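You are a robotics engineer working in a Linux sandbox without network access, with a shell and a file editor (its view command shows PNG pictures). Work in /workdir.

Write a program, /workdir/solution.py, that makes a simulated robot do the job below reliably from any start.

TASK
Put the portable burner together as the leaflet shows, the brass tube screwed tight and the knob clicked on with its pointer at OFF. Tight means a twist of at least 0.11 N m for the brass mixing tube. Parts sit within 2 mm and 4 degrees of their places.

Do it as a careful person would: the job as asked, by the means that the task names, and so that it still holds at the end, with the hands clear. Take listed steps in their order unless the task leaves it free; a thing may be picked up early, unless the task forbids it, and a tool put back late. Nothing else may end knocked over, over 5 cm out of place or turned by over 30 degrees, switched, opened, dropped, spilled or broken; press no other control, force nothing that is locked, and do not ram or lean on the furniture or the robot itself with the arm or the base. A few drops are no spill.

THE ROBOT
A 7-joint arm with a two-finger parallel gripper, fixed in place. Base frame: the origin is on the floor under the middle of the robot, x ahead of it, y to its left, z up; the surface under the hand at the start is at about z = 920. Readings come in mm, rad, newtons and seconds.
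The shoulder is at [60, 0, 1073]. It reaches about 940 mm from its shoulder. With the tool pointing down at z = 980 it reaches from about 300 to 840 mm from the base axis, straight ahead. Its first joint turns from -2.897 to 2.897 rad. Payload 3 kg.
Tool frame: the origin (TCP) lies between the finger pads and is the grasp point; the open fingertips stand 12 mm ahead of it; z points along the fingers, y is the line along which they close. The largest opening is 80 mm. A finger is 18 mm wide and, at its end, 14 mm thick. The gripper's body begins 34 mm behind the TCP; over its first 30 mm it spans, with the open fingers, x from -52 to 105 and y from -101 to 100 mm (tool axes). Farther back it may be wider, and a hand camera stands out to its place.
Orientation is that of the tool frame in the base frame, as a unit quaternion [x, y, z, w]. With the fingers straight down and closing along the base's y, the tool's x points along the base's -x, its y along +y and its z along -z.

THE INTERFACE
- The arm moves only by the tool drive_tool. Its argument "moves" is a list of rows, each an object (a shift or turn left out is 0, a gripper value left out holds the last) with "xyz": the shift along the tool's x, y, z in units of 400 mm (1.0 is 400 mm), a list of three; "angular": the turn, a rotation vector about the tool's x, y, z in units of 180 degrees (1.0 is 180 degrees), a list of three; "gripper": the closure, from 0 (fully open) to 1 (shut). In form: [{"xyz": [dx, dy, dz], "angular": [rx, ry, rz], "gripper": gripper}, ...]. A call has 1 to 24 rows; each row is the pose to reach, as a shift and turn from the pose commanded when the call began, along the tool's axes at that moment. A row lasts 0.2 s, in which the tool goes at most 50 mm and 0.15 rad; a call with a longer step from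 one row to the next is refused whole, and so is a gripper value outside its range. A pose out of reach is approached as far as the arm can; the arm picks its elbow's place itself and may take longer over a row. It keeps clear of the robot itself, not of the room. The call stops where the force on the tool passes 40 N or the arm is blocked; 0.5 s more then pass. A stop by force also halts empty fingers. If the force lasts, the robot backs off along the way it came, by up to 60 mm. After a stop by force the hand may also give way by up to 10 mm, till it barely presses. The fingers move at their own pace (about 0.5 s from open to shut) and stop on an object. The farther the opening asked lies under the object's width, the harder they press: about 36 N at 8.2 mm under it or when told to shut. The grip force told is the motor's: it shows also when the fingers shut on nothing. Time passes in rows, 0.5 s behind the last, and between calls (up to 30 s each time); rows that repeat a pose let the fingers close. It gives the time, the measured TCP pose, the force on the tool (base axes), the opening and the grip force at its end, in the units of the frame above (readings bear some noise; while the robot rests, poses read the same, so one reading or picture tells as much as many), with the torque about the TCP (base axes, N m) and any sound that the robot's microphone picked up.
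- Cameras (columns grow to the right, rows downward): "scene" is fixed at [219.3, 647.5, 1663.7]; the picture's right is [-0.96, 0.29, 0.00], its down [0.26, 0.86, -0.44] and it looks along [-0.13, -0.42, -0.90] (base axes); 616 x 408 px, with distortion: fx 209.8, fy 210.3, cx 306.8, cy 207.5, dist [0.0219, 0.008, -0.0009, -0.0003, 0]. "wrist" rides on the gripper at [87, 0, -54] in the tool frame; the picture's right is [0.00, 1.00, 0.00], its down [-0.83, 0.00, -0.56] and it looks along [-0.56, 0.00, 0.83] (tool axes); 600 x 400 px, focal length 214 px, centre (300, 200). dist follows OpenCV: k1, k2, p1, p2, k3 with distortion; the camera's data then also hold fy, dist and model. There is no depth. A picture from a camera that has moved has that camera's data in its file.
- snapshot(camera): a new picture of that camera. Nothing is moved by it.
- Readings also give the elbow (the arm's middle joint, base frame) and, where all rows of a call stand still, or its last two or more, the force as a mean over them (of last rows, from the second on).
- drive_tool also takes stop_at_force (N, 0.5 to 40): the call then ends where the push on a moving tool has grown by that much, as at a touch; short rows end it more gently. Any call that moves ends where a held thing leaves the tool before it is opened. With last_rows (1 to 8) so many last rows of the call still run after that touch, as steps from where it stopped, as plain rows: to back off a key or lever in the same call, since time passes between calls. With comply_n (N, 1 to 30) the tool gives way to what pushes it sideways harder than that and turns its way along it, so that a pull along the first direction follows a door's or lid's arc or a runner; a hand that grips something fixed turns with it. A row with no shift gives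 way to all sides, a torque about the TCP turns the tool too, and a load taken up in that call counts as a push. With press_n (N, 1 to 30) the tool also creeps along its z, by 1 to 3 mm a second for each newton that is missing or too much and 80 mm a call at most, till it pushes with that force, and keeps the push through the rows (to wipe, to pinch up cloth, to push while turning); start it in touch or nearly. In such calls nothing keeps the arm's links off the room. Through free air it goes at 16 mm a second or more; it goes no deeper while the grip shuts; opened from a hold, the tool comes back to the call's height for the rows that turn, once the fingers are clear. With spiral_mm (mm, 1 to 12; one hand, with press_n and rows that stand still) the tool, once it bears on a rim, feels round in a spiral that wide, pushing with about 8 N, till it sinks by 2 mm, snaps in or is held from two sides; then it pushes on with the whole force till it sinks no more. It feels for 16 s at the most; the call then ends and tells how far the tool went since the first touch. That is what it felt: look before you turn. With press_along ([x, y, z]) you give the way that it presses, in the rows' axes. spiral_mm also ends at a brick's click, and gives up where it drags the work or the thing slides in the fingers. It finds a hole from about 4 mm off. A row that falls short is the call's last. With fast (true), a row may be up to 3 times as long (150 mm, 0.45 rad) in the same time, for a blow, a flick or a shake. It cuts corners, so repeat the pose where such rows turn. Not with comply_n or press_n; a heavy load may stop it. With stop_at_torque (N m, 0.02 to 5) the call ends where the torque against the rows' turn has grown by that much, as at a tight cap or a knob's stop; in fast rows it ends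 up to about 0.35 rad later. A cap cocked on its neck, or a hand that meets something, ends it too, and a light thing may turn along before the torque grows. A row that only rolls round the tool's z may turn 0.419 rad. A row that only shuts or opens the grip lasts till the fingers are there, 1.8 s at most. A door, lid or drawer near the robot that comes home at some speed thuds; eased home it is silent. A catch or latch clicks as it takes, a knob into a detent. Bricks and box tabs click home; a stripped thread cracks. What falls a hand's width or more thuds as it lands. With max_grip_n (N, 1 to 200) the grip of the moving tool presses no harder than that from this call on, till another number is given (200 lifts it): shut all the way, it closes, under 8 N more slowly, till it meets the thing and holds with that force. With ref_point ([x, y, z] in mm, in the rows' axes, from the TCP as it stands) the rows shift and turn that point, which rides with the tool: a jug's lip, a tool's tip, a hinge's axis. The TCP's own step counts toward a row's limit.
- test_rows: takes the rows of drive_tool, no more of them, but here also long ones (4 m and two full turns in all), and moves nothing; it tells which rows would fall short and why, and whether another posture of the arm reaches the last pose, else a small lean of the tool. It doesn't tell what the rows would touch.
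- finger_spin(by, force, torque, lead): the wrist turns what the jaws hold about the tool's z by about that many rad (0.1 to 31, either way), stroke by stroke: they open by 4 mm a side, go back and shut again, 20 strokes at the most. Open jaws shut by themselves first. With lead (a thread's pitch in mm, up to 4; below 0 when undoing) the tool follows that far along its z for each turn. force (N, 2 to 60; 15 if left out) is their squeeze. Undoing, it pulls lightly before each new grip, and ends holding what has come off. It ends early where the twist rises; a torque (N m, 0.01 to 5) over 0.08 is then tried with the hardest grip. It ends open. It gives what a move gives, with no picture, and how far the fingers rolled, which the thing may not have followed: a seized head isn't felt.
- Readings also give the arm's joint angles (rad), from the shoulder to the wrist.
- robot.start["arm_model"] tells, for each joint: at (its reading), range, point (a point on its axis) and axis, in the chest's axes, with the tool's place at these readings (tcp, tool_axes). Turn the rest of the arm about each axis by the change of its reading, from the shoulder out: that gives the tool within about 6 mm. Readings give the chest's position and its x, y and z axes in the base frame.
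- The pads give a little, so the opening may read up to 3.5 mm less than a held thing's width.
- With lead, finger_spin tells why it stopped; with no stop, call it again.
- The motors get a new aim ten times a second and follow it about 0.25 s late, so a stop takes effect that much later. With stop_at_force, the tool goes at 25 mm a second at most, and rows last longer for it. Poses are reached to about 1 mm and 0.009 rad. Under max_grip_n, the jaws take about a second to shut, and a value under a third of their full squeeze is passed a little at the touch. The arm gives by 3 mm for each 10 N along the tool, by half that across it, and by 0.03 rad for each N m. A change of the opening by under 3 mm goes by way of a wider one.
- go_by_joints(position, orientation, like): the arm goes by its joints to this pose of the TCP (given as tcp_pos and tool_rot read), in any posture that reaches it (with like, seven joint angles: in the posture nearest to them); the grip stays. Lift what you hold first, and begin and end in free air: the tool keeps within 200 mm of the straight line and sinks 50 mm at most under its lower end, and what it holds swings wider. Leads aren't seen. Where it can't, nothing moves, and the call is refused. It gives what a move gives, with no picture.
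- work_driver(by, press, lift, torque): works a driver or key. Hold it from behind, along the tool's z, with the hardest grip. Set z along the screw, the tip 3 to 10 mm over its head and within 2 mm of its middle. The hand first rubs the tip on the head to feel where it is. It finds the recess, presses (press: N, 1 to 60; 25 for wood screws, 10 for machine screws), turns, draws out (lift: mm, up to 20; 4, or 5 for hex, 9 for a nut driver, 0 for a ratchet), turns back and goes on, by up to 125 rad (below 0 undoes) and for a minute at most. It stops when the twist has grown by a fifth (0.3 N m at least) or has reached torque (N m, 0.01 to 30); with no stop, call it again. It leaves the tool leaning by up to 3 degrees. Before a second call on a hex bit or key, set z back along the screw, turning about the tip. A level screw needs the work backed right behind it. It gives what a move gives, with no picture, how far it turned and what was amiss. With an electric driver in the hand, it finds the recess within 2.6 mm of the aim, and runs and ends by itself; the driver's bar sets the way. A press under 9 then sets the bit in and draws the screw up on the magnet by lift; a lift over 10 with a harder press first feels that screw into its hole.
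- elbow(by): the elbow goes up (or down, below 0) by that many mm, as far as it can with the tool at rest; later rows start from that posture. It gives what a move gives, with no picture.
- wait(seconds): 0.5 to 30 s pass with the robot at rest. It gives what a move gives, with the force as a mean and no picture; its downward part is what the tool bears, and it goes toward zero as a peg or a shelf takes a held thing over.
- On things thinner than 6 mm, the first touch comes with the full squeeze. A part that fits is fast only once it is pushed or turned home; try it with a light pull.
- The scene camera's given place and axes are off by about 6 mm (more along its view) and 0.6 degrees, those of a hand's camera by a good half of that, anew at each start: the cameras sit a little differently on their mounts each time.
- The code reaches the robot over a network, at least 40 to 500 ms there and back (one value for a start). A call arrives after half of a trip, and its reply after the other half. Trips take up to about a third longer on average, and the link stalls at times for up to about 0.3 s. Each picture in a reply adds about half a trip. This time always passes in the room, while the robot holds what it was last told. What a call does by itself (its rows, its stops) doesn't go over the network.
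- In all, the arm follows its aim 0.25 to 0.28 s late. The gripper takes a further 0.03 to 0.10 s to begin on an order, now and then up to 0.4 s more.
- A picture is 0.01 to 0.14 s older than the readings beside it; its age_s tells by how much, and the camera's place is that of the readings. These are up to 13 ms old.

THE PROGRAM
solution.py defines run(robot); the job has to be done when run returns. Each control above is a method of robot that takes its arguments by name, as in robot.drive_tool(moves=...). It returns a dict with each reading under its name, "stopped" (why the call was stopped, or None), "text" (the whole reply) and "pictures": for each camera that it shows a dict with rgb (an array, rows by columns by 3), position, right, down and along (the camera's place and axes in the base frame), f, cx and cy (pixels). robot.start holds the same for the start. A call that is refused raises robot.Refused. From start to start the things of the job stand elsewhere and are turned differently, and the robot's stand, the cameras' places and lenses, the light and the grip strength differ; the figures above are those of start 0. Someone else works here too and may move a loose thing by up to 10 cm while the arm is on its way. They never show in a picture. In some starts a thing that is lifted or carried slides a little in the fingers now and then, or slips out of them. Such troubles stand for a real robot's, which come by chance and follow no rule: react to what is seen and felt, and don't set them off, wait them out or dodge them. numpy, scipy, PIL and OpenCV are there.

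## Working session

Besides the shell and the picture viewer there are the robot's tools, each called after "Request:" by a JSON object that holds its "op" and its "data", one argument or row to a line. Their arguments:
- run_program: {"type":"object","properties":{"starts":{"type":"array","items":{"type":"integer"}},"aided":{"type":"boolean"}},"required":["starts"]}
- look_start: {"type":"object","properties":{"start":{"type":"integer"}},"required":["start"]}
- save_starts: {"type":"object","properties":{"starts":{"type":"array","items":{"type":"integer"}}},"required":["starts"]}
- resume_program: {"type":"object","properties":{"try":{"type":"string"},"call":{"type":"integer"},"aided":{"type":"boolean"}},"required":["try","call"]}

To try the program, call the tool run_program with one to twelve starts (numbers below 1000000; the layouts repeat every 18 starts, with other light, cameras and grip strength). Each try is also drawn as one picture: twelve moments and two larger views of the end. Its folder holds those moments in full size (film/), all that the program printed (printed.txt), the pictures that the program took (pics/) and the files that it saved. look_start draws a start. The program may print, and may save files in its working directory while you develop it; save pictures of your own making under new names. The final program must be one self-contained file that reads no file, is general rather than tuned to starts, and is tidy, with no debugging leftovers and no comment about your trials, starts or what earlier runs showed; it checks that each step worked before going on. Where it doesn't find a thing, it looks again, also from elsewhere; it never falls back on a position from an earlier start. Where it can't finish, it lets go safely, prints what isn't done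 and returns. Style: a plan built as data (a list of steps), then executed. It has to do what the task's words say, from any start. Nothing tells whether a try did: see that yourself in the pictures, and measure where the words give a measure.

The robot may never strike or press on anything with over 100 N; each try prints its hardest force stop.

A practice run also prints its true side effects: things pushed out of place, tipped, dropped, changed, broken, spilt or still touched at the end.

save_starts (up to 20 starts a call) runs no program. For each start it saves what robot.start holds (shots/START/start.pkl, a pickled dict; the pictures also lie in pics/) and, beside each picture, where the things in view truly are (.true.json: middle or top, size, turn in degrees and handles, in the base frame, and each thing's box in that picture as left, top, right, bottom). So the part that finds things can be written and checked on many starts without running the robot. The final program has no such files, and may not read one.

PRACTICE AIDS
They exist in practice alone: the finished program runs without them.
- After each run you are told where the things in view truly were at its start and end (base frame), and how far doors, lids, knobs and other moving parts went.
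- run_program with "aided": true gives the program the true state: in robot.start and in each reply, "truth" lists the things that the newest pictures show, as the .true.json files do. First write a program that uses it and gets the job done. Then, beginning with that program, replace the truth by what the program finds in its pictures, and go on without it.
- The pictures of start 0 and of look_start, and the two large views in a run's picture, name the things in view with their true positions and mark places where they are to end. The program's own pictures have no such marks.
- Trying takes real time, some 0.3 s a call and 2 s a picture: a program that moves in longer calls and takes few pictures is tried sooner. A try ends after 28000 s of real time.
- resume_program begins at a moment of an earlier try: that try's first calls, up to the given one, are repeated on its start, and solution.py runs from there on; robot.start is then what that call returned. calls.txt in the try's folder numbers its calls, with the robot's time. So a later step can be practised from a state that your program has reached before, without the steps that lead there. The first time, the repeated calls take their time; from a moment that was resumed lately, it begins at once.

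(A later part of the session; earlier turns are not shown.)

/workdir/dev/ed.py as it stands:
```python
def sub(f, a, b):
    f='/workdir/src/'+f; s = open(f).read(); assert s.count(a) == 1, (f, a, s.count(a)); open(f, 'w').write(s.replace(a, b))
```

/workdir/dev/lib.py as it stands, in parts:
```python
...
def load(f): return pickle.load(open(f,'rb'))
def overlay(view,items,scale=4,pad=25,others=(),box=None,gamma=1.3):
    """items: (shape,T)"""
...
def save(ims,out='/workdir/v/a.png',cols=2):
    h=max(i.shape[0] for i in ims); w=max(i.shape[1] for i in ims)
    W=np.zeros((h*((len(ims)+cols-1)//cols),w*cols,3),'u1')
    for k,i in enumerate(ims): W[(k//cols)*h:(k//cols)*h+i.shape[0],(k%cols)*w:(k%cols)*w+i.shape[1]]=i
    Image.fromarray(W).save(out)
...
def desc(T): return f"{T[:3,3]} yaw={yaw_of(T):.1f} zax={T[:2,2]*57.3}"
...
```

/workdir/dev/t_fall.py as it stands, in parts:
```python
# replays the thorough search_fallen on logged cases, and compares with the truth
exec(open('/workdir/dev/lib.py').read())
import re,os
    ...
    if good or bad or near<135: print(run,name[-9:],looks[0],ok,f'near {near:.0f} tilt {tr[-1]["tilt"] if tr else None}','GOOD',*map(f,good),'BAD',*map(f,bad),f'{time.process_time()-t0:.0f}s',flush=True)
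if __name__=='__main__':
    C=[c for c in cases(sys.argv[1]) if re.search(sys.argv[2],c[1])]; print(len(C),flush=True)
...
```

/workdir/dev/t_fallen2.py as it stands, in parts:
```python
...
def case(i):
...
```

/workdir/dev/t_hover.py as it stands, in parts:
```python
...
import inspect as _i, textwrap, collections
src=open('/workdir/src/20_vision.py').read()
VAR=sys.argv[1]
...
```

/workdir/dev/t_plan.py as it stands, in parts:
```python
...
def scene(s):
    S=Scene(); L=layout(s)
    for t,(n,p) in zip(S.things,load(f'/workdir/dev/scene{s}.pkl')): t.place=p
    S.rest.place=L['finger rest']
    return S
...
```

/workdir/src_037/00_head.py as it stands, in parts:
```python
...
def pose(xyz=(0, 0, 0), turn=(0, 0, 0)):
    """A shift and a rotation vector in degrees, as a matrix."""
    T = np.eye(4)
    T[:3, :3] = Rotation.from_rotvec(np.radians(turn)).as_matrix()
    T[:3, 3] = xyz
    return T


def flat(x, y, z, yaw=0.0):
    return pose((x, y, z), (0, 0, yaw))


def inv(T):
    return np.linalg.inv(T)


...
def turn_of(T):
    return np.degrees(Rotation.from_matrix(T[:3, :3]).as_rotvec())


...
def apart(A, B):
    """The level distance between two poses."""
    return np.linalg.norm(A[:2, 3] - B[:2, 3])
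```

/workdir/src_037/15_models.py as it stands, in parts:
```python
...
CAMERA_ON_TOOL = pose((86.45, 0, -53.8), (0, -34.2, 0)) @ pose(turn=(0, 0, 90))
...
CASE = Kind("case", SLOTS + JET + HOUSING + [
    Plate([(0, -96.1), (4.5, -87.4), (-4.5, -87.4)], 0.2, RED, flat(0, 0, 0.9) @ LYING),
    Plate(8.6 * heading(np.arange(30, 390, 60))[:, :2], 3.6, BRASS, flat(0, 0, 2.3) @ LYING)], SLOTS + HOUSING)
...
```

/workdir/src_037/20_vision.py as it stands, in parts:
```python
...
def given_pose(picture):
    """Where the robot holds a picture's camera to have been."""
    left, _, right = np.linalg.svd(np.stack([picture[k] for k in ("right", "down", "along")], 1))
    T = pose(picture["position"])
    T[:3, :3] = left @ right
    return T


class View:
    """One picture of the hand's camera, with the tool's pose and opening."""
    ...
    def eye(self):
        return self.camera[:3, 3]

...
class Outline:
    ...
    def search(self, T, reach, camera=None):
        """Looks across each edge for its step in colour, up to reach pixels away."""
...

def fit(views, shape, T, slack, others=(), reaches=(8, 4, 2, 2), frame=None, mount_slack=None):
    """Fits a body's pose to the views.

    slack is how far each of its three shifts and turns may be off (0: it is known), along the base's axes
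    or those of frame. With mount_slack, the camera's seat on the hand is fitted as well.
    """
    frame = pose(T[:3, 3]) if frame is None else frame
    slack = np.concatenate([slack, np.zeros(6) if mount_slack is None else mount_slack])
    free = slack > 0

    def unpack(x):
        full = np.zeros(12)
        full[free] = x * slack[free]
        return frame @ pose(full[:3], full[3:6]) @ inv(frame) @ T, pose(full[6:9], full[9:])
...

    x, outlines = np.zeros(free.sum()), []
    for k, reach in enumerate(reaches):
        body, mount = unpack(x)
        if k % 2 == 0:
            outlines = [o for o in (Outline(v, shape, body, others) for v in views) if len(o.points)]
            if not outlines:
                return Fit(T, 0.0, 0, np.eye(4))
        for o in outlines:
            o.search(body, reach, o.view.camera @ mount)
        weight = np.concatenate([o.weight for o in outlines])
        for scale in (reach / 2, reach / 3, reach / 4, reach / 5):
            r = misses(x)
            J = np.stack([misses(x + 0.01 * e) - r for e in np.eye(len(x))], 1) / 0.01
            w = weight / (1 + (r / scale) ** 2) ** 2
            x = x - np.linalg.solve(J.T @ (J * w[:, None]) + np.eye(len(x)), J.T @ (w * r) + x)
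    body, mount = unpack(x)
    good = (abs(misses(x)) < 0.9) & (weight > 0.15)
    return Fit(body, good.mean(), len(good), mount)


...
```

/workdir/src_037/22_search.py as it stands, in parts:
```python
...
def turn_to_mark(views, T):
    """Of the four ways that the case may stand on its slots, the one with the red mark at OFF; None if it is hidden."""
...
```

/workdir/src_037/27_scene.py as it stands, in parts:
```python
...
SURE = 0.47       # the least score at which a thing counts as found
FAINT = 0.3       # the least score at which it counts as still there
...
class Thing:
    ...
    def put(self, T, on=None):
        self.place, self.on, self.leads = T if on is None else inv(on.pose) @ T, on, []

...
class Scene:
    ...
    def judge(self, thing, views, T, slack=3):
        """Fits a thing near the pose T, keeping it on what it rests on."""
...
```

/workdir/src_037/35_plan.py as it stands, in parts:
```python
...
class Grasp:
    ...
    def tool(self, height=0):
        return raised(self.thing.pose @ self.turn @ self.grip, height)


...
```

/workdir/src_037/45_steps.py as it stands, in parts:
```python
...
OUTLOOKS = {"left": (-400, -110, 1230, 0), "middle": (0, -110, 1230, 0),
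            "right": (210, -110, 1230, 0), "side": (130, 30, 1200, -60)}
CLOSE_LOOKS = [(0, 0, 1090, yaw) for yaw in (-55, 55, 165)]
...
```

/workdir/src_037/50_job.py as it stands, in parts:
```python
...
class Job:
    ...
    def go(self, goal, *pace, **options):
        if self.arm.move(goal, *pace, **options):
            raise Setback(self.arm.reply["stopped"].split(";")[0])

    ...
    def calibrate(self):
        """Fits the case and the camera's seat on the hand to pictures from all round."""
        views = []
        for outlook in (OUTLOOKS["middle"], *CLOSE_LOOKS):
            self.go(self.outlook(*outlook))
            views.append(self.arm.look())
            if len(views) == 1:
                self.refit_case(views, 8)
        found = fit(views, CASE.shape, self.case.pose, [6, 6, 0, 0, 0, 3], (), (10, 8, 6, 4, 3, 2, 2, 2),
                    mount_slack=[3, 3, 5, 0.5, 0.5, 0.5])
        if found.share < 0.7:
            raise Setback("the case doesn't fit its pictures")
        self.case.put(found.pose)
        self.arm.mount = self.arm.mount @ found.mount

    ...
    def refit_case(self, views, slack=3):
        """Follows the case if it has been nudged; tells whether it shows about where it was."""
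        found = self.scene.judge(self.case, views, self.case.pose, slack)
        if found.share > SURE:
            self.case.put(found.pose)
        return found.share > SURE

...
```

Request:
{"op": "run_program", "data": {
  "starts": [120,121,122,123,124,125,126,127,128,129,130,131]
}}

```text
start 120: the program ran to its end; ended at 584 s after 264 calls; force stops 0; side effects: none; picture: runs/037_start120/film.png
truly, at the start (base frame, mm): portable burner case middle [441.0, 377.0, 957.0], turned -45.0 degrees; drip ring middle [222.0, 473.0, 928.0], turned -46.0 degrees; large burner crown middle [118.0, 592.0, 932.0], turned 20.0 degrees; cap ring middle [18.0, 717.0, 927.0], turned -15.0 degrees; small burner crown middle [614.0, 35.0, 934.0], turned -89.0 degrees; small burner cap middle [698.0, 143.0, 927.0], turned 137.0 degrees; wok support finger middle [670.0, 285.0, 974.0], turned 137.0 degrees; wok support finger middle [707.0, 325.0, 974.0], turned 137.0 degrees; wok support finger middle [751.0, 209.0, 974.0], turned -43.0 degrees; wok support finger middle [788.0, 249.0, 974.0], turned -43.0 degrees; brass mixing tube middle [572.0, 245.0, 934.0], turned -91.0 degrees; gas knob middle [650.0, 88.0, 931.0], turned 57.0 degrees
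truly, at the end (base frame, mm): portable burner case middle [440.0, 377.0, 957.0], turned -45.0 degrees; drip ring middle [453.0, 390.0, 986.0], turned -61.0 degrees; large burner crown middle [453.0, 390.0, 994.0], turned -31.0 degrees; cap ring middle [452.0, 391.0, 1007.0], turned -59.0 degrees; small burner crown middle [453.0, 390.0, 1012.0], turned -88.0 degrees; small burner cap middle [453.0, 390.0, 1028.0], turned 167.0 degrees; wok support finger middle [453.0, 310.0, 1020.0], turned -90.0 degrees; wok support finger middle [373.0, 390.0, 1020.0], turned 180.0 degrees; wok support finger middle [533.0, 390.0, 1020.0], turned 0.0 degrees; wok support finger middle [454.0, 470.0, 1020.0], turned 90.0 degrees; gas knob middle [370.0, 307.0, 991.0], turned -45.0 degrees; finger rest middle [729.0, 268.0, 932.0], turned -43.0 degrees; portable burner leaflet middle [833.0, 475.0, 1053.0], turned -46.0 degrees
Trying again: it is not where it was.
The burner is put together.

start 121: the program ran to its end; ended at 623 s after 242 calls; force stops 0; side effects: none; picture: runs/037_start121/film.png
truly, at the start (base frame, mm): portable burner case middle [587.0, -11.0, 957.0], turned -94.0 degrees; drip ring middle [482.0, 244.0, 928.0], turned -1.0 degrees; large burner crown middle [501.0, 409.0, 932.0], turned -124.0 degrees; cap ring middle [478.0, 618.0, 927.0], turned -96.0 degrees; small burner crown middle [702.0, -263.0, 934.0], turned 26.0 degrees; small burner cap middle [687.0, -404.0, 927.0], turned -33.0 degrees; wok support finger middle [541.0, -209.0, 974.0], turned 94.0 degrees; wok support finger middle [594.0, -204.0, 974.0], turned 94.0 degrees; wok support finger middle [549.0, -319.0, 974.0], turned -86.0 degrees;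 wok support finger middle [603.0, -315.0, 974.0], turned -86.0 degrees; brass mixing tube middle [429.0, -180.0, 934.0], turned -112.0 degrees; gas knob middle [461.0, -333.0, 931.0], turned -125.0 degrees; finger rest middle [572.0, -262.0, 932.0], turned -86.0 degrees
truly, at the end (base frame, mm): portable burner case middle [587.0, -10.0, 957.0], turned -94.0 degrees; drip ring middle [606.0, -12.0, 986.0], turned -21.0 degrees; large burner crown middle [606.0, -11.0, 994.0], turned -168.0 degrees; cap ring middle [605.0, -11.0, 1007.0], turned -152.0 degrees; small burner crown middle [607.0, -11.0, 1012.0], turned -89.0 degrees; small burner cap middle [606.0, -11.0, 1028.0], turned 82.0 degrees; wok support finger middle [667.0, 40.0, 1020.0], turned 41.0 degrees; wok support finger middle [658.0, -71.0, 1020.0], turned -49.0 degrees; wok support finger middle [554.0, 49.0, 1020.0], turned 131.0 degrees; wok support finger middle [546.0, -64.0, 1020.0], turned -139.0 degrees; gas knob middle [488.0, -3.0, 991.0], turned -94.0 degrees; finger rest middle [572.0, -262.0, 932.0], turned -86.0 degrees; portable burner leaflet middle [943.0, -220.0, 1053.0], turned -108.0 degrees
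The burner is put together.

start 122: the program ran to its end; ended at 247 s after 109 calls; force stops 0; side effects: none; picture: runs/037_start122/film.png
truly, at the start (base frame, mm): portable burner case middle [451.0, 0.0, 957.0], turned -90.0 degrees; drip ring middle [365.0, 244.0, 928.0], turned -9.0 degrees; large burner crown middle [386.0, 429.0, 932.0], turned -105.0 degrees; cap ring middle [432.0, 593.0, 927.0], turned 5.0 degrees; small burner crown middle [337.0, -256.0, 934.0], turned 168.0 degrees; small burner cap middle [442.0, -173.0, 927.0], turned 110.0 degrees; wok support finger middle [538.0, -244.0, 974.0], turned 116.0 degrees; wok support finger middle [586.0, -220.0, 974.0], turned 116.0 degrees; wok support finger middle [587.0, -343.0, 974.0], turned -64.0 degrees; wok support finger middle [636.0, -319.0, 974.0], turned -64.0 degrees; brass mixing tube middle [366.0, -162.0, 934.0], turned -13.0 degrees; gas knob middle [407.0, -330.0, 931.0], turned -84.0 degrees
truly, at the end (base frame, mm): portable burner case middle [451.0, 0.0, 957.0], turned -90.0 degrees; drip ring middle [365.0, 244.0, 928.0], turned -9.0 degrees; large burner crown middle [386.0, 429.0, 932.0], turned -105.0 degrees; cap ring middle [432.0, 593.0, 927.0], turned 5.0 degrees; small burner crown middle [337.0, -256.0, 934.0], turned 168.0 degrees; small burner cap middle [442.0, -173.0, 927.0], turned 110.0 degrees; wok support finger middle [538.0, -244.0, 974.0], turned 116.0 degrees; brass mixing tube middle [366.0, -162.0, 934.0], turned -13.0 degrees; gas knob middle [407.0, -330.0, 931.0], turned -84.0 degrees; finger rest middle [587.0, -282.0, 932.0], turned -64.0 degrees; portable burner leaflet middle [844.0, -217.0, 1053.0],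 turned -81.0 degrees
Trying again: the case doesn't fit its pictures.
Trying again: the case doesn't fit its pictures.
Trying again: the case doesn't fit its pictures.
Trying again: the case doesn't fit its pictures.
Trying again: the case doesn't fit its pictures.
Trying again: the case doesn't fit its pictures.
Trying again: the case doesn't fit its pictures.
Trying again: the case doesn't fit its pictures.
Trying again: the case doesn't fit its pictures.
Trying again: the case doesn't fit its pictures.
Trying again: the case doesn't fit its pictures.
Trying again: the case doesn't fit its pictures.
Stopped: too many attempts have failed. Not fitted: brass mixing tube, drip ring, large burner crown, cap ring, small burner crown, small burner cap, wok support finger, wok support finger, wok support finger, wok support finger, gas knob.

start 123: the program ran to its end; ended at 573 s after 250 calls; force stops 0; side effects: none; picture: runs/037_start123/film.png
truly, at the start (base frame, mm): portable burner case middle [400.0, 411.0, 957.0], turned -47.0 degrees; drip ring middle [209.0, 551.0, 928.0], turned -53.0 degrees; large burner crown middle [99.0, 660.0, 932.0], turned -48.0 degrees; cap ring middle [9.0, 772.0, 927.0], turned -94.0 degrees; small burner crown middle [717.0, 469.0, 934.0], turned -23.0 degrees; small burner cap middle [537.0, 267.0, 927.0], turned -58.0 degrees; wok support finger middle [618.0, 289.0, 974.0], turned 143.0 degrees; wok support finger middle [651.0, 332.0, 974.0], turned 143.0 degrees; wok support finger middle [708.0, 222.0, 974.0], turned -37.0 degrees; wok support finger middle [740.0, 266.0, 974.0], turned -37.0 degrees; brass mixing tube middle [452.0, 242.0, 934.0], turned -43.0 degrees; gas knob middle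 [613.0, 200.0, 931.0], turned 42.0 degrees
truly, at the end (base frame, mm): portable burner case middle [400.0, 411.0, 957.0], turned -47.0 degrees; drip ring middle [414.0, 424.0, 986.0], turned -68.0 degrees; large burner crown middle [414.0, 423.0, 994.0], turned -84.0 degrees; cap ring middle [414.0, 424.0, 1007.0], turned -145.0 degrees; small burner crown middle [414.0, 423.0, 1012.0], turned 27.0 degrees; small burner cap middle [414.0, 424.0, 1028.0], turned -123.0 degrees; wok support finger middle [411.0, 345.0, 1020.0], turned -92.0 degrees; wok support finger middle [335.0, 427.0, 1020.0], turned 178.0 degrees; wok support finger middle [494.0, 420.0, 1020.0], turned -2.0 degrees; wok support finger middle [417.0, 504.0, 1020.0], turned 88.0 degrees; gas knob middle [328.0, 343.0, 991.0], turned -47.0 degrees; finger rest middle [679.0, 278.0, 932.0], turned -36.0 degrees
Trying again: stopped in row 1: the held thing left the tool.
The burner is put together.

start 124: the program ran to its end; ended at 572 s after 267 calls; force stops 0; side effects: none; picture: runs/037_start124/film.png
truly, at the start (base frame, mm): portable burner case middle [452.0, -102.0, 957.0], turned -90.0 degrees; drip ring middle [422.0, 148.0, 928.0], turned 100.0 degrees; large burner crown middle [481.0, 320.0, 932.0], turned -89.0 degrees; cap ring middle [406.0, 519.0, 927.0], turned 26.0 degrees; small burner crown middle [334.0, -343.0, 934.0], turned -106.0 degrees; small burner cap middle [445.0, -299.0, 927.0], turned 171.0 degrees; wok support finger middle [546.0, -308.0, 974.0], turned 86.0 degrees; wok support finger middle [600.0, -312.0, 974.0], turned 86.0 degrees; wok support finger middle [538.0, -419.0, 974.0], turned -94.0 degrees; wok support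 finger middle [591.0, -423.0, 974.0], turned -94.0 degrees; brass mixing tube middle [388.0, -324.0, 934.0], turned 161.0 degrees; gas knob middle [362.0, -413.0, 931.0], turned -94.0 degrees
truly, at the end (base frame, mm): portable burner case middle [452.0, -102.0, 957.0], turned -90.0 degrees; drip ring middle [471.0, -102.0, 986.0], turned 86.0 degrees; large burner crown middle [471.0, -102.0, 994.0], turned -105.0 degrees; cap ring middle [472.0, -101.0, 1007.0], turned -48.0 degrees; small burner crown middle [470.0, -102.0, 1012.0], turned -67.0 degrees; small burner cap middle [470.0, -102.0, 1028.0], turned 140.0 degrees; wok support finger middle [527.0, -45.0, 1020.0], turned 45.0 degrees; wok support finger middle [527.0, -158.0, 1020.0], turned -45.0 degrees; wok support finger middle [415.0, -45.0, 1020.0], turned 135.0 degrees; wok support finger middle [415.0, -158.0, 1020.0], turned -134.0 degrees; gas knob middle [353.0, -102.0, 991.0], turned -90.0 degrees; finger rest middle [569.0, -366.0, 932.0], turned -94.0 degrees
Trying again: stopped in row 14: the held thing left the tool.
The burner is put together.

start 125: the program ran to its end; ended at 630 s after 270 calls; force stops 0; side effects: none; picture: runs/037_start125/film.png
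truly, at the start (base frame, mm): portable burner case middle [492.0, -103.0, 957.0], turned -86.0 degrees; drip ring middle [451.0, 137.0, 928.0], turned -87.0 degrees; large burner crown middle [467.0, 314.0, 932.0], turned -124.0 degrees; cap ring middle [408.0, 467.0, 927.0], turned -67.0 degrees; small burner crown middle [403.0, -352.0, 934.0], turned 47.0 degrees; small burner cap middle [731.0, -449.0, 927.0], turned -138.0 degrees; wok support finger middle [541.0, -332.0, 974.0], turned 95.0 degrees; wok support finger middle [595.0, -328.0, 974.0], turned 95.0 degrees; wok support finger middle [551.0, -443.0, 974.0], turned -85.0 degrees; wok support finger middle [604.0, -438.0, 974.0], turned -85.0 degrees; brass mixing tube middle [392.0, -288.0, 934.0], turned 62.0 degrees; gas knob middle [474.0, -480.0, 931.0], turned -83.0 degrees
truly, at the end (base frame, mm): portable burner case middle [492.0, -102.0, 957.0], turned -86.0 degrees; drip ring middle [511.0, -101.0, 986.0], turned -117.0 degrees; large burner crown middle [511.0, -101.0, 994.0], turned -173.0 degrees; cap ring middle [511.0, -102.0, 1007.0], turned -132.0 degrees; small burner crown middle [511.0, -101.0, 1012.0], turned 82.0 degrees; small burner cap middle [511.0, -100.0, 1028.0], turned -73.0 degrees; wok support finger middle [458.0, -161.0, 1020.0], turned -130.0 degrees; wok support finger middle [451.0, -49.0, 1020.0], turned 139.0 degrees; wok support finger middle [571.0, -154.0, 1020.0], turned -41.0 degrees; wok support finger middle [563.0, -41.0, 1020.0], turned 49.0 degrees; gas knob middle [393.0, -109.0, 991.0], turned -86.0 degrees; finger rest middle [573.0, -385.0, 932.0], turned -85.0 degrees
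The burner is put together.

start 126: the program ran to its end; ended at 577 s after 258 calls; force stops 0; side effects: none; picture: runs/037_start126/film.png
truly, at the start (base frame, mm): portable burner case middle [542.0, -50.0, 957.0], turned -83.0 degrees; drip ring middle [543.0, 207.0, 928.0], turned -84.0 degrees; large burner crown middle [496.0, 376.0, 932.0], turned 84.0 degrees; cap ring middle [495.0, 557.0, 927.0], turned 71.0 degrees; small burner crown middle [437.0, -436.0, 934.0], turned 0.0 degrees; small burner cap middle [457.0, -278.0, 927.0], turned -173.0 degrees; wok support finger middle [641.0, -287.0, 974.0], turned 91.0 degrees; wok support finger middle [695.0, -286.0, 974.0], turned 91.0 degrees; wok support finger middle [643.0, -398.0, 974.0], turned -89.0 degrees; wok support finger middle [697.0, -397.0, 974.0], turned -89.0 degrees; brass mixing tube middle [566.0, -389.0, 934.0], turned -72.0 degrees; gas knob middle [505.0, -366.0, 931.0], turned -157.0 degrees
truly, at the end (base frame, mm): portable burner case middle [541.0, -49.0, 957.0], turned -83.0 degrees; drip ring middle [560.0, -47.0, 986.0], turned -113.0 degrees; large burner crown middle [560.0, -48.0, 994.0], turned 40.0 degrees; cap ring middle [560.0, -47.0, 1007.0], turned 10.0 degrees; small burner crown middle [561.0, -47.0, 1012.0], turned 105.0 degrees; small burner cap middle [560.0, -47.0, 1028.0], turned -178.0 degrees; wok support finger middle [511.0, -109.0, 1020.0], turned -128.0 degrees; wok support finger middle [498.0, 2.0, 1020.0], turned 142.0 degrees; wok support finger middle [623.0, -96.0, 1020.0], turned -39.0 degrees; wok support finger middle [610.0, 15.0, 1020.0], turned 52.0 degrees; gas knob middle [443.0, -61.0, 991.0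], turned -84.0 degrees; finger rest middle [669.0, -342.0, 932.0], turned -89.0 degrees; portable burner leaflet middle [914.0, -226.0, 1053.0], turned -104.0 degrees
The burner is put together.

start 127: the program ran to its end; ended at 574 s after 238 calls; force stops 0; side effects: none; picture: runs/037_start127/film.png
truly, at the start (base frame, mm): portable burner case middle [438.0, 34.0, 957.0], turned -92.0 degrees; drip ring middle [419.0, 263.0, 928.0], turned -80.0 degrees; large burner crown middle [428.0, 440.0, 932.0], turned 70.0 degrees; cap ring middle [432.0, 574.0, 927.0], turned 6.0 degrees; small burner crown middle [446.0, -144.0, 934.0], turned 121.0 degrees; small burner cap middle [351.0, -272.0, 927.0], turned -118.0 degrees; wok support finger middle [511.0, -174.0, 974.0], turned 90.0 degrees; wok support finger middle [565.0, -173.0, 974.0], turned 90.0 degrees; wok support finger middle [511.0, -285.0, 974.0], turned -90.0 degrees; wok support finger middle [565.0, -284.0, 974.0], turned -90.0 degrees; brass mixing tube middle [361.0, -135.0, 934.0], turned 93.0 degrees; gas knob middle [451.0, -230.0, 931.0], turned -62.0 degrees
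truly, at the end (base frame, mm): portable burner case middle [438.0, 34.0, 957.0], turned -92.0 degrees; drip ring middle [458.0, 34.0, 986.0], turned -93.0 degrees; large burner crown middle [457.0, 34.0, 994.0], turned 25.0 degrees; cap ring middle [457.0, 34.0, 1007.0], turned -44.0 degrees; small burner crown middle [457.0, 34.0, 1012.0], turned -159.0 degrees; small burner cap middle [458.0, 35.0, 1028.0], turned -73.0 degrees; wok support finger middle [400.0, -21.0, 1020.0], turned -136.0 degrees; wok support finger middle [403.0, 91.0, 1020.0], turned 134.0 degrees; wok support finger middle [512.0, -24.0, 1020.0], turned -47.0 degrees; wok support finger middle [515.0, 88.0, 1020.0], turned 44.0 degrees; gas knob middle [339.0, 37.0, 991.0], turned -92.0 degrees; finger rest middle [538.0, -229.0, 932.0], turned -90.0 degrees; portable burner leaflet middle [779.0, -136.0, 1053.0], turned -103.0 degrees
The burner is put together.

start 128: the program ran to its end; ended at 715 s after 327 calls; force stops 0; side effects: none; picture: runs/037_start128/film.png
truly, at the start (base frame, mm): portable burner case middle [505.0, 52.0, 957.0], turned -85.0 degrees; drip ring middle [437.0, 278.0, 928.0], turned -88.0 degrees; large burner crown middle [437.0, 434.0, 932.0], turned -76.0 degrees; cap ring middle [429.0, 580.0, 927.0], turned 100.0 degrees; small burner crown middle [745.0, -241.0, 934.0], turned -150.0 degrees; small burner cap middle [376.0, -228.0, 927.0], turned 143.0 degrees; wok support finger middle [556.0, -194.0, 974.0], turned 98.0 degrees; wok support finger middle [610.0, -187.0, 974.0], turned 98.0 degrees; wok support finger middle [571.0, -304.0, 974.0], turned -82.0 degrees; wok support finger middle [625.0, -297.0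, 974.0], turned -82.0 degrees; brass mixing tube middle [440.0, -134.0, 934.0], turned -80.0 degrees; gas knob middle [491.0, -243.0, 931.0], turned 166.0 degrees; finger rest middle [591.0, -245.0, 932.0], turned -82.0 degrees
truly, at the end (base frame, mm): portable burner case middle [505.0, 52.0, 957.0], turned -85.0 degrees; drip ring middle [524.0, 53.0, 986.0], turned -102.0 degrees; large burner crown middle [525.0, 53.0, 994.0], turned -118.0 degrees; cap ring middle [525.0, 53.0, 1007.0], turned 52.0 degrees; small burner crown middle [524.0, 53.0, 1012.0], turned -93.0 degrees; small burner cap middle [525.0, 54.0, 1028.0], turned 157.0 degrees; wok support finger middle [473.0, -8.0, 1020.0], turned -130.0 degrees; wok support finger middle [464.0, 105.0, 1020.0], turned 140.0 degrees; wok support finger middle [585.0, 2.0, 1020.0], turned -40.0 degrees; wok support finger middle [576.0, 114.0, 1020.0], turned 50.0 degrees; gas knob middle [407.0, 43.0, 991.0], turned -85.0 degrees; finger rest middle [591.0, -245.0, 932.0], turned -82.0 degrees
Trying again: stopped in row 9: the held thing left the tool.
Trying again: stopped in row 1: the held thing left the tool.
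Trying again: a part doesn't sit right.
The burner is put together.

start 129: the program ran to its end; ended at 648 s after 281 calls; force stops 0; side effects: none; picture: runs/037_start129/film.png
truly, at the start (base frame, mm): portable burner case middle [410.0, 350.0, 957.0], turned -49.0 degrees; drip ring middle [214.0, 479.0, 928.0], turned 51.0 degrees; large burner crown middle [72.0, 569.0, 932.0], turned -38.0 degrees; cap ring middle [2.0, 699.0, 927.0], turned 157.0 degrees; small burner crown middle [633.0, 164.0, 934.0], turned -116.0 degrees; small burner cap middle [458.0, 147.0, 927.0], turned 19.0 degrees; wok support finger middle [671.0, 300.0, 974.0], turned 123.0 degrees; wok support finger middle [716.0, 330.0, 974.0], turned 123.0 degrees; wok support finger middle [731.0, 207.0, 974.0], turned -57.0 degrees; wok support finger middle [777.0, 237.0, 974.0], turned -57.0 degrees; brass mixing tube middle [554.0, 152.0, 934.0], turned -2.0 degrees; gas knob middle [734.0, 93.0, 931.0], turned -79.0 degrees; finger rest middle [724.0, 269.0, 932.0], turned -57.0 degrees
truly, at the end (base frame, mm): portable burner case middle [408.0, 350.0, 957.0], turned -49.0 degrees; drip ring middle [422.0, 363.0, 986.0], turned 40.0 degrees; large burner crown middle [423.0, 362.0, 994.0], turned -82.0 degrees; cap ring middle [422.0, 362.0, 1007.0], turned 80.0 degrees; small burner crown middle [422.0, 362.0, 1012.0], turned -87.0 degrees; small burner cap middle [423.0, 362.0, 1028.0], turned 8.0 degrees; wok support finger middle [501.0, 356.0, 1020.0], turned -4.0 degrees; wok support finger middle [342.0, 367.0, 1020.0], turned 176.0 degrees; wok support finger middle [416.0, 283.0, 1020.0], turned -94.0 degrees; wok support finger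 middle [427.0, 442.0, 1020.0], turned 86.0 degrees; gas knob middle [333.0, 285.0, 991.0], turned -49.0 degrees; finger rest middle [724.0, 268.0, 932.0], turned -57.0 degrees
Trying again: stopped in row 1: the held thing left the tool.
The burner is put together.

start 130: the program ran to its end; ended at 716 s after 293 calls; force stops 0; side effects: none; picture: runs/037_start130/film.png
truly, at the start (base frame, mm): portable burner case middle [446.0, 456.0, 957.0], turned -45.0 degrees; drip ring middle [294.0, 618.0, 928.0], turned -38.0 degrees; large burner crown middle [110.0, 667.0, 932.0], turned -37.0 degrees; cap ring middle [91.0, 833.0, 927.0], turned -143.0 degrees; small burner crown middle [650.0, 512.0, 934.0], turned -151.0 degrees; small burner cap middle [739.0, 149.0, 927.0], turned -156.0 degrees; wok support finger middle [623.0, 349.0, 974.0], turned 116.0 degrees; wok support finger middle [672.0, 373.0, 974.0], turned 116.0 degrees; wok support finger middle [673.0, 249.0, 974.0], turned -64.0 degrees; wok support finger middle [721.0, 274.0, 974.0], turned -64.0 degrees; brass mixing tube middle [524.0, 249.0, 934.0], turned -156.0 degrees; gas knob middle [676.0, 118.0, 931.0], turned 138.0 degrees
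truly, at the end (base frame, mm): portable burner case middle [445.0, 456.0, 957.0], turned -45.0 degrees; drip ring middle [458.0, 470.0, 986.0], turned -45.0 degrees; large burner crown middle [459.0, 469.0, 994.0], turned -66.0 degrees; cap ring middle [458.0, 468.0, 1007.0], turned -178.0 degrees; small burner crown middle [459.0, 470.0, 1012.0], turned 83.0 degrees; small burner cap middle [459.0, 470.0, 1028.0], turned -36.0 degrees; wok support finger middle [538.0, 469.0, 1020.0], turned 0.0 degrees; wok support finger middle [459.0, 549.0, 1020.0], turned 90.0 degrees; wok support finger middle [379.0, 469.0, 1020.0], turned 180.0 degrees; wok support finger middle [458.0, 389.0, 1020.0], turned -90.0 degrees; gas knob middle [375.0, 386.0, 991.0], turned -45.0 degrees; finger rest middle [672.0, 311.0, 932.0], turned -64.0 degrees
Trying again: it is not where it was.
The burner is put together.

start 131: the program ran to its end; ended at 566 s after 256 calls; force stops 0; side effects: none; picture: runs/037_start131/film.png
truly, at the start (base frame, mm): portable burner case middle [601.0, 0.0, 957.0], turned -90.0 degrees; drip ring middle [547.0, 225.0, 928.0], turned -98.0 degrees; large burner crown middle [559.0, 399.0, 932.0], turned -76.0 degrees; cap ring middle [619.0, 545.0, 927.0], turned 145.0 degrees; small burner crown middle [610.0, -344.0, 934.0], turned -76.0 degrees; small burner cap middle [595.0, -208.0, 927.0], turned -105.0 degrees; wok support finger middle [732.0, -211.0, 974.0], turned 83.0 degrees; wok support finger middle [786.0, -217.0, 974.0], turned 83.0 degrees; wok support finger middle [719.0, -321.0, 974.0], turned -97.0 degrees; wok support finger middle [773.0, -327.0, 974.0], turned -97.0 degrees; brass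 mixing tube middle [483.0, -180.0, 934.0], turned -135.0 degrees; gas knob middle [662.0, -281.0, 931.0], turned 3.0 degrees
truly, at the end (base frame, mm): portable burner case middle [601.0, 0.0, 957.0], turned -90.0 degrees; drip ring middle [620.0, 0.0, 986.0], turned -107.0 degrees; large burner crown middle [619.0, 0.0, 994.0], turned -105.0 degrees; cap ring middle [620.0, 1.0, 1007.0], turned 95.0 degrees; small burner crown middle [620.0, 0.0, 1012.0], turned -46.0 degrees; small burner cap middle [621.0, 0.0, 1028.0], turned -128.0 degrees; wok support finger middle [564.0, 56.0, 1020.0], turned 135.0 degrees; wok support finger middle [676.0, -56.0, 1020.0], turned -45.0 degrees; wok support finger middle [564.0, -56.0, 1020.0], turned -135.0 degrees; wok support finger middle [676.0, 56.0, 1020.0], turned 45.0 degrees; gas knob middle [502.0, 0.0, 991.0], turned -90.0 degrees; finger rest middle [753.0, -269.0, 932.0], turned -96.0 degrees; portable burner leaflet middle [974.0, -179.0, 1053.0], turned -102.0 degrees
The burner is put together.
```

```bash
cd /workdir; ls runs/037_start122/ runs/037_start122/pics | head -30; head -14 runs/037_start122/calls.txt | cut -c1-140; cat runs/037_start122/pics/$(ls runs/037_start122/pics | grep json | sed -n 3p); cat /tmp/fall_small.txt
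```

```text
runs/037_start122/:
calls.txt
film
film.png
pics
printed.txt
solution.py

runs/037_start122/pics:
000_scene.json
000_scene.png
000_wrist.json
000_wrist.png
001_wrist.json
001_wrist.png
004_wrist.json
004_wrist.png
006_wrist.json
006_wrist.png
009_wrist.json
009_wrist.png
011_wrist.json
011_wrist.png
012_wrist.json
012_wrist.png
015_wrist.json
015_wrist.png
017_wrist.json
017_wrist.png
020_wrist.json
1 0.1 s snapshot
2 6.1 s drive_tool
3 6.3 s snapshot
4 9.0 s drive_tool
5 9.1 s snapshot
6 13.2 s drive_tool
7 13.3 s snapshot
8 17.4 s drive_tool
9 17.5 s snapshot
10 18.0 s snapshot
11 27.1 s drive_tool
12 27.2 s snapshot
13 29.9 s drive_tool
14 30.1 s snapshot
{"position": [387.3, 98.8, 1302.2], "right": [0.0018, 1.0, -0.0011], "down": [0.8273, -0.0009, 0.5618], "along": [0.5618, -0.0019, -0.8273], "f": 214.2, "cx": 300.0, "cy": 200.0, "age_s": 0.053}97
033_start6 xing tube 27 True near 53 tilt 90 GOOD [d1 s0.75/184 g92 t90] BAD 27s
030_start84 xing tube 29 True near 117 tilt 90 GOOD [d2 s0.86/172 g124 t97] BAD 33s
033_start6 xing tube 35 False near 147 tilt 90 GOOD [d5 s0.60/140 g27 t174] BAD 31s
033_start6 xing tube 37 False near 280 tilt 90 GOOD BAD [d349 s0.72/144 g55 t117] 35s
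033_start6 xing tube 41 False near 365 tilt 90 GOOD BAD [d485 s0.62/234 g56 t93] 40s
035_start18 xing tube 35 False near 24 tilt 0 GOOD BAD [d130 s0.75/125 g48 t89] 38s
035_start19 xing tube 34 True near 72 tilt 90 GOOD [d4 s0.80/246 g148 t74] BAD 37s
035_start19 gas knob 429 False near 96 tilt 180 GOOD BAD 36s
035_start19 gas knob 437 False near 85 tilt 180 GOOD BAD 30s
035_start19 gas knob 439 False near 131 tilt 180 GOOD BAD 35s
035_start23 xing tube 31 True near 73 tilt 90 GOOD [d1 s0.87/190 g140 t94] BAD 33s
035_start25 xing tube 34 False near 13 tilt 0 GOOD [d4 s0.62/119 g29 t112] BAD 37s
035_start25 xing tube 32 False near 137 tilt 0 GOOD BAD [d204 s0.75/102 g31 t88] 39s
035_start25 urner cap 268 False near 2 tilt 0 GOOD BAD [d63 s0.81/127 g67 t48] 13s
035_start25 urner cap 404 False near 176 tilt 0 GOOD BAD [d199 s0.66/163 g53 t91] 8s
035_start25 urner cap 455 False near 176 tilt 0 GOOD BAD [d213 s0.63/166 g44 t94] 8s
035_start25 urner cap 658 False near 176 tilt 0 GOOD BAD [d199 s0.65/133 g40 t90] 8s
035_start26 xing tube 32 True near 94 tilt 90 GOOD [d1 s0.80/164 g100 t90] BAD [d162 s0.71/141 g47 t83] 41s
035_start26 xing tube 62 True near 17 tilt 90 GOOD [d0 s0.86/187 g133 t83] BAD 38s
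035_start28 xing tube 29 True near 8 tilt 58 GOOD [d1 s0.76/221 g119 t61] BAD 35s
035_start28 xing tube 31 True near 136 tilt 58 GOOD [d1 s0.89/173 g148 t119] BAD [d298 s0.70/134 g33 t86] 35s
035_start28 xing tube 52 True near 74 tilt 128 GOOD [d1 s0.85/209 g147 t129] BAD 39s
035_start28 urner cap 314 False near 89 tilt 90 GOOD BAD 11s
035_start28 urner cap 316 False near 116 tilt 90 GOOD BAD [d12 s0.70/172 g56 t119] 13s
035_start28 urner cap 347 False near 4 tilt 90 GOOD BAD 12s
035_start28 urner cap 341 False near 4 tilt 90 GOOD BAD 14s
035_start28 urner cap 353 False near 110 tilt 90 GOOD BAD [d77 s0.80/74 g42 t47] 14s
035_start28 urner cap 361 False near 127 tilt 90 GOOD BAD [d165 s0.65/136 g40 t130] 12s
035_start28 urner cap 363 False near 310 tilt 90 GOOD BAD [d324 s0.67/140 g48 t112] 7s
035_start28 urner cap 365 False near 465 tilt 90 GOOD BAD [d588 s0.66/136 g45 t107] 6s
035_start28 urner cap 367 False near 518 tilt 90 GOOD BAD [d579 s0.69/135 g51 t108] 5s
035_start28 urner cap 420 False near 4 tilt 90 GOOD BAD 12s
035_start28 urner cap 426 True near 111 tilt 90 GOOD [d6 s0.79/180 g86 t11] BAD [d98 s0.80/74 g43 t45] 14s
035_start28 urner cap 434 False near 128 tilt 90 GOOD BAD 12s
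035_start28 urner cap 436 False near 310 tilt 90 GOOD BAD [d404 s0.72/142 g62 t112] 7s
035_start28 urner cap 438 False near 467 tilt 90 GOOD BAD [d588 s0.66/136 g43 t107] 6s
035_start28 urner cap 440 False near 517 tilt 90 GOOD BAD [d642 s0.69/137 g51 t107] 6s
035_start28 urner cap 484 False near 2 tilt 90 GOOD BAD 13s
035_start28 urner cap 490 False near 110 tilt 90 GOOD BAD 10s
035_start28 urner cap 498 False near 128 tilt 90 GOOD BAD 13s
035_start28 urner cap 500 False near 310 tilt 90 GOOD BAD [d358 s0.70/142 g56 t113] 7s
035_start28 urner cap 502 False near 466 tilt 90 GOOD BAD [d586 s0.67/136 g45 t107] 6s
035_start28 urner cap 504 False near 518 tilt 90 GOOD BAD [d636 s0.68/138 g49 t108] 6s
035_start28 urner cap 589 True near 7 tilt 180 GOOD [d3 s0.93/189 g163 t2] BAD 10s
036_start24 xing tube 33 True near 79 tilt 90 GOOD [d2 s0.87/166 g122 t96] BAD 31s
036_start29 xing tube 33 True near 75 tilt 90 GOOD [d1 s0.81/218 g135 t99] BAD 36s
036_start30 xing tube 33 True near 41 tilt 90 GOOD [d1 s0.82/211 g133 t91] BAD 35s
036_start30 xing tube 31 True near 61 tilt 90 GOOD [d1 s0.86/207 g149 t91] BAD 39s
```

```bash
cd /workdir; export OMP_NUM_THREADS=1 OPENBLAS_NUM_THREADS=1; pkill -f t_fall.py; cat >> dev/lib.py <<'E'
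def picview(f,mount=np.eye(4),gap=80):
    p=json.load(open(f[:-3]+'json')); p['rgb']=np.array(Image.open(f).convert('RGB')); return View(p,mount,given_pose(p)@inv(CAMERA_ON_TOOL),gap)
def pics(run): return sorted(glob.glob(f'/workdir/runs/{run}/pics/*_wrist.png'))[1:]
E
cat > /tmp/t.py <<'E'
exec(open('/workdir/dev/lib.py').read())
F=pics('037_start122'); V=[picview(f) for f in F[:10]]
S=Scene(); v=V[0]; start=v.tool
print(S.search(S.case,[v],flat(*start[:3,3]),(-250,450),(-480,480),8,range(0,90,6),0.35),desc(S.case.pose))
T=turn_to_mark([v],S.case.pose); print(desc(T)); S.case.put(T)
f=S.judge(S.case,V[1:2],T,8); print('refit',f.share,desc(f.pose)); T=f.pose
found = fit(V[1:5], CASE.shape, T, [6, 6, 0, 0, 0, 3], (), (10, 8, 6, 4, 3, 2, 2, 2), mount_slack=[3, 3, 5, 0.5, 0.5, 0.5])
print(found.share,found.count,desc(found.pose),found.mount[:3,3],turn_of(found.mount))
ims=[]
for v in V[1:5]:
    v.camera=v.given@found.mount; ims.append(overlay(v,[(CASE.shape,found.pose)],700,gamma=1))
save(ims)
E
python3 /tmp/t.py
```

```text
True [462.07  -5.65 978.  ] yaw=0.0 zax=[0. 0.]
[462.07  -5.65 978.  ] yaw=-90.0 zax=[0. 0.]
refit 0.9702970297029703 [462.67  -4.89 978.  ] yaw=-89.9 zax=[0. 0.]
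0.5732031943212067 1127 [469.29  -6.3  978.  ] yaw=-90.9 zax=[0. 0.] [ 2.79 -1.77  2.47] [-1.09 -0.59  0.76]
```

View /workdir/v/a.png

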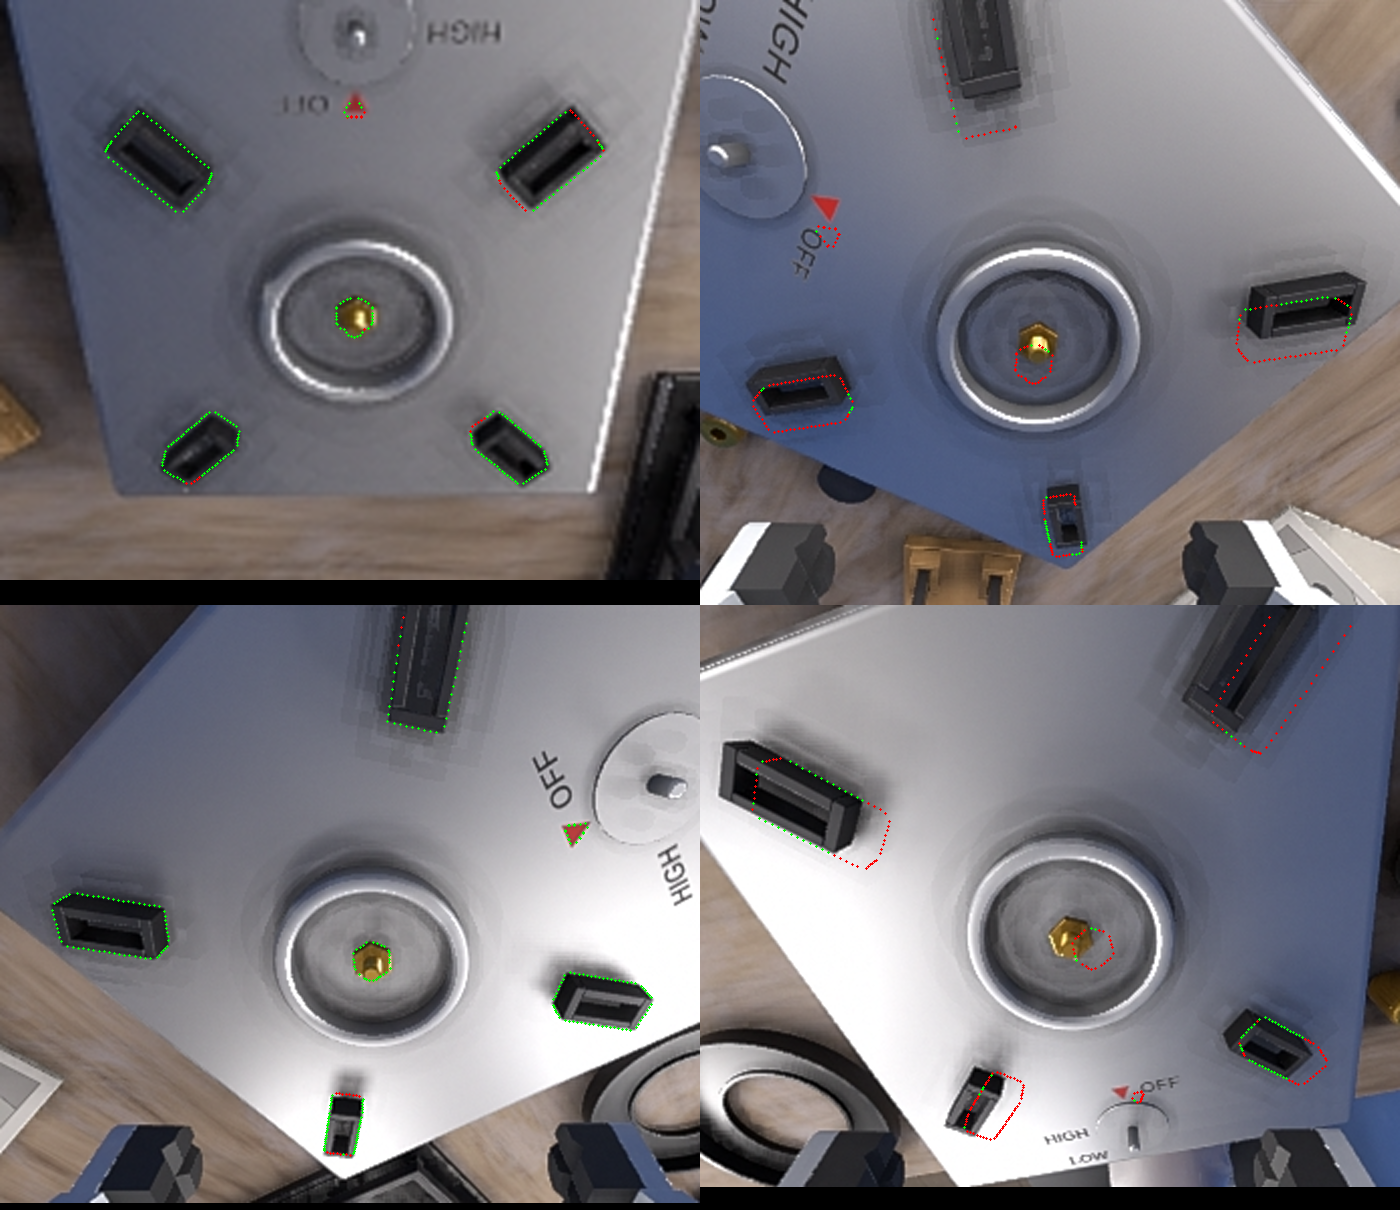

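```bash
cd /workdir; export OMP_NUM_THREADS=1 OPENBLAS_NUM_THREADS=1; python3 - <<'E'
exec(open('/workdir/dev/ed.py').read())
sub('20_vision.py','''frame=None, mount_slack=None):''','''frame=None, mount_slack=None, sighted=None):''')
sub('20_vision.py','''    or those of frame. With mount_slack, the camera's seat on the hand is fitted as well.
''','''    or those of frame. With mount_slack, the camera's seat on the hand is fitted as well; the fit then sets
    out from the poses at which the body was sighted in each view alone.
''')
sub('20_vision.py','''        for o in outlines:
            o.search(body, reach, o.view.camera @ mount)
''','''        for o in outlines:
            if sighted and k == 0:
                o.search(sighted[o.view], 3)
            else:
                o.search(body, reach, o.view.camera @ mount)
''')
sub('50_job.py','''        views = []
        for outlook in (OUTLOOKS["middle"], *CLOSE_LOOKS):
            self.go(self.outlook(*outlook))
            views.append(self.arm.look())
            if len(views) == 1:
                self.refit_case(views, 8)
        found = fit(views, CASE.shape, self.case.pose, [6, 6, 0, 0, 0, 3], (), (10, 8, 6, 4, 3, 2, 2, 2),
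                    mount_slack=[3, 3, 5, 0.5, 0.5, 0.5])
        if found.share < 0.7:
''','''        sighted = {}
        for outlook in (OUTLOOKS["middle"], *CLOSE_LOOKS):
            self.go(self.outlook(*outlook))
            view = self.arm.look()
            self.scene.search(self.case, [view], self.case.pose, (-40, 40), (-40, 40), 4, (-3, 0, 3), FAINT)
            sighted[view] = fit([view], CASE.shape, self.case.pose, [4, 4, 6, 0, 0, 2], (), (10, 6, 4, 2)).pose
        found = fit(list(sighted), CASE.shape, self.case.pose, [20, 20, 0, 0, 0, 3], (), (40, 8, 6, 4, 3, 2, 2, 2),
                    mount_slack=[3, 3, 5, 0.5, 0.5, 0.5], sighted=sighted)
        if found.share < 0.7:
''')
E
cat > dev/t_cal.py <<'E'
exec(open('/workdir/dev/lib.py').read())
import re
class A:
    def __init__(s,V): s.V=list(V); s.mount=np.eye(4)
    def look(s): return s.V.pop(0)
def job(a):
    run,k=a; rng=np.random.default_rng(k+int(run.split('start')[1])); M=pose(rng.normal(0,4,3),rng.normal(0,.4,3)) if k else np.eye(4)
    V=[picview(f,M) for f in pics(run)[:5]]
    if abs(V[2].tool[2,3]-1090)>8 or abs(V[1].tool[2,3]-1230)>8: return run,k,'skip'
    J=Job.__new__(Job); J.scene=S=Scene(); J.case=S.case; J.arm=A(V[1:]); J.go=lambda *a:None
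    if not S.search(S.case,V[:1],flat(*V[0].tool[:3,3]),(-250,450),(-480,480),8,range(0,90,6),0.35): return run,k,'nocase'
    T=turn_to_mark(V[:1],S.case.pose)
    if T is None: return run,k,'nomark'
    S.case.put(T); f=S.judge(S.case,V[1:2],T,8); T1=f.pose if f.share>SURE else T
    old=fit(V[1:],CASE.shape,T1,[6,6,0,0,0,3],(),(10,8,6,4,3,2,2,2),mount_slack=[3,3,5,.5,.5,.5])
    global fit0,last
    try: J.calibrate()
    except Setback: pass
    new=LAST[0]
    return run,k,'ok',old.share,new.share,apart(old.pose,new.pose),new.pose[:2,3],new.mount[:3,3],turn_of(new.mount)
LAST=[None]; _f=fit
def fit(*a,**k): LAST[0]=r=_f(*a,**k); return r
if __name__=='__main__':
    runs=sorted({r.split('start')[1]:r.split('/')[-1] for r in sorted(glob.glob('/workdir/runs/03[017]_start*'))}.values())
    from multiprocessing import Pool
    with Pool(2) as p: R=p.map(job,[(r,k) for r in runs for k in (0,1)],1)
    print([r[:3] for r in R if r[2]!='ok'])
    R=[r for r in R if r[2]=='ok']
    for k in (0,1):
        X=np.array([r[3:6] for r in R if r[1]==k]); print(k,len(X),'old bad',(X[:,0]<.7).sum(),'new bad',(X[:,1]<.7).sum(),'min new',X[:,1].min(),'max apart where old good',X[X[:,0]>.85,2].max())
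    print('mount sd',np.std([np.r_[r[7],r[8]] for r in R if r[1]==0],0))
    for r in R:
        if r[4]<.87 or r[1]==0 and r[3]<.87: print(*r)
E
time timeout 570 python3 dev/t_cal.py
```

```text
[('030_start17', 0, 'skip'), ('030_start17', 1, 'skip'), ('030_start84', 0, 'skip'), ('030_start84', 1, 'skip'), ('031_start111', 0, 'skip'), ('031_start111', 1, 'skip'), ('037_start120', 0, 'skip'), ('037_start120', 1, 'skip'), ('037_start131', 0, 'skip'), ('037_start131', 1, 'skip')]
0 31 old bad 1 new bad 0 min new 0.9522091974752029 max apart where old good 0.00103795354430773
1 31 old bad 11 new bad 0 min new 0.9480286738351255 max apart where old good 0.0016497460968802266
mount sd [1.73 1.97 5.34 0.21 0.2  0.19]
037_start122 0 ok 0.5732031943212067 0.9577464788732394 6.110387494629804 [470.27  -0.27] [2.89 6.07 5.72] [-0.    0.28  0.11]
real	2m23.341s
user	4m39.027s
sys	0m1.804s
```

```bash
cd /workdir; cat src/*.py > solution.py; awk 'length>120{print FILENAME": "FNR}' solution.py; python3 -c "import solution"; rm -rf __pycache__; cp -r src src_038; cp solution.py dev/solution_038.py; grep -n "refit_case\|def fit(" solution.py
```

```text
576:def fit(views, shape, T, slack, others=(), reaches=(8, 4, 2, 2), frame=None, mount_slack=None, sighted=None):
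1390:    def refit_case(self, views, slack=3):
1612:            if seat.on is None or self.refit_case([view]):
1712:            self.refit_case(views)
```

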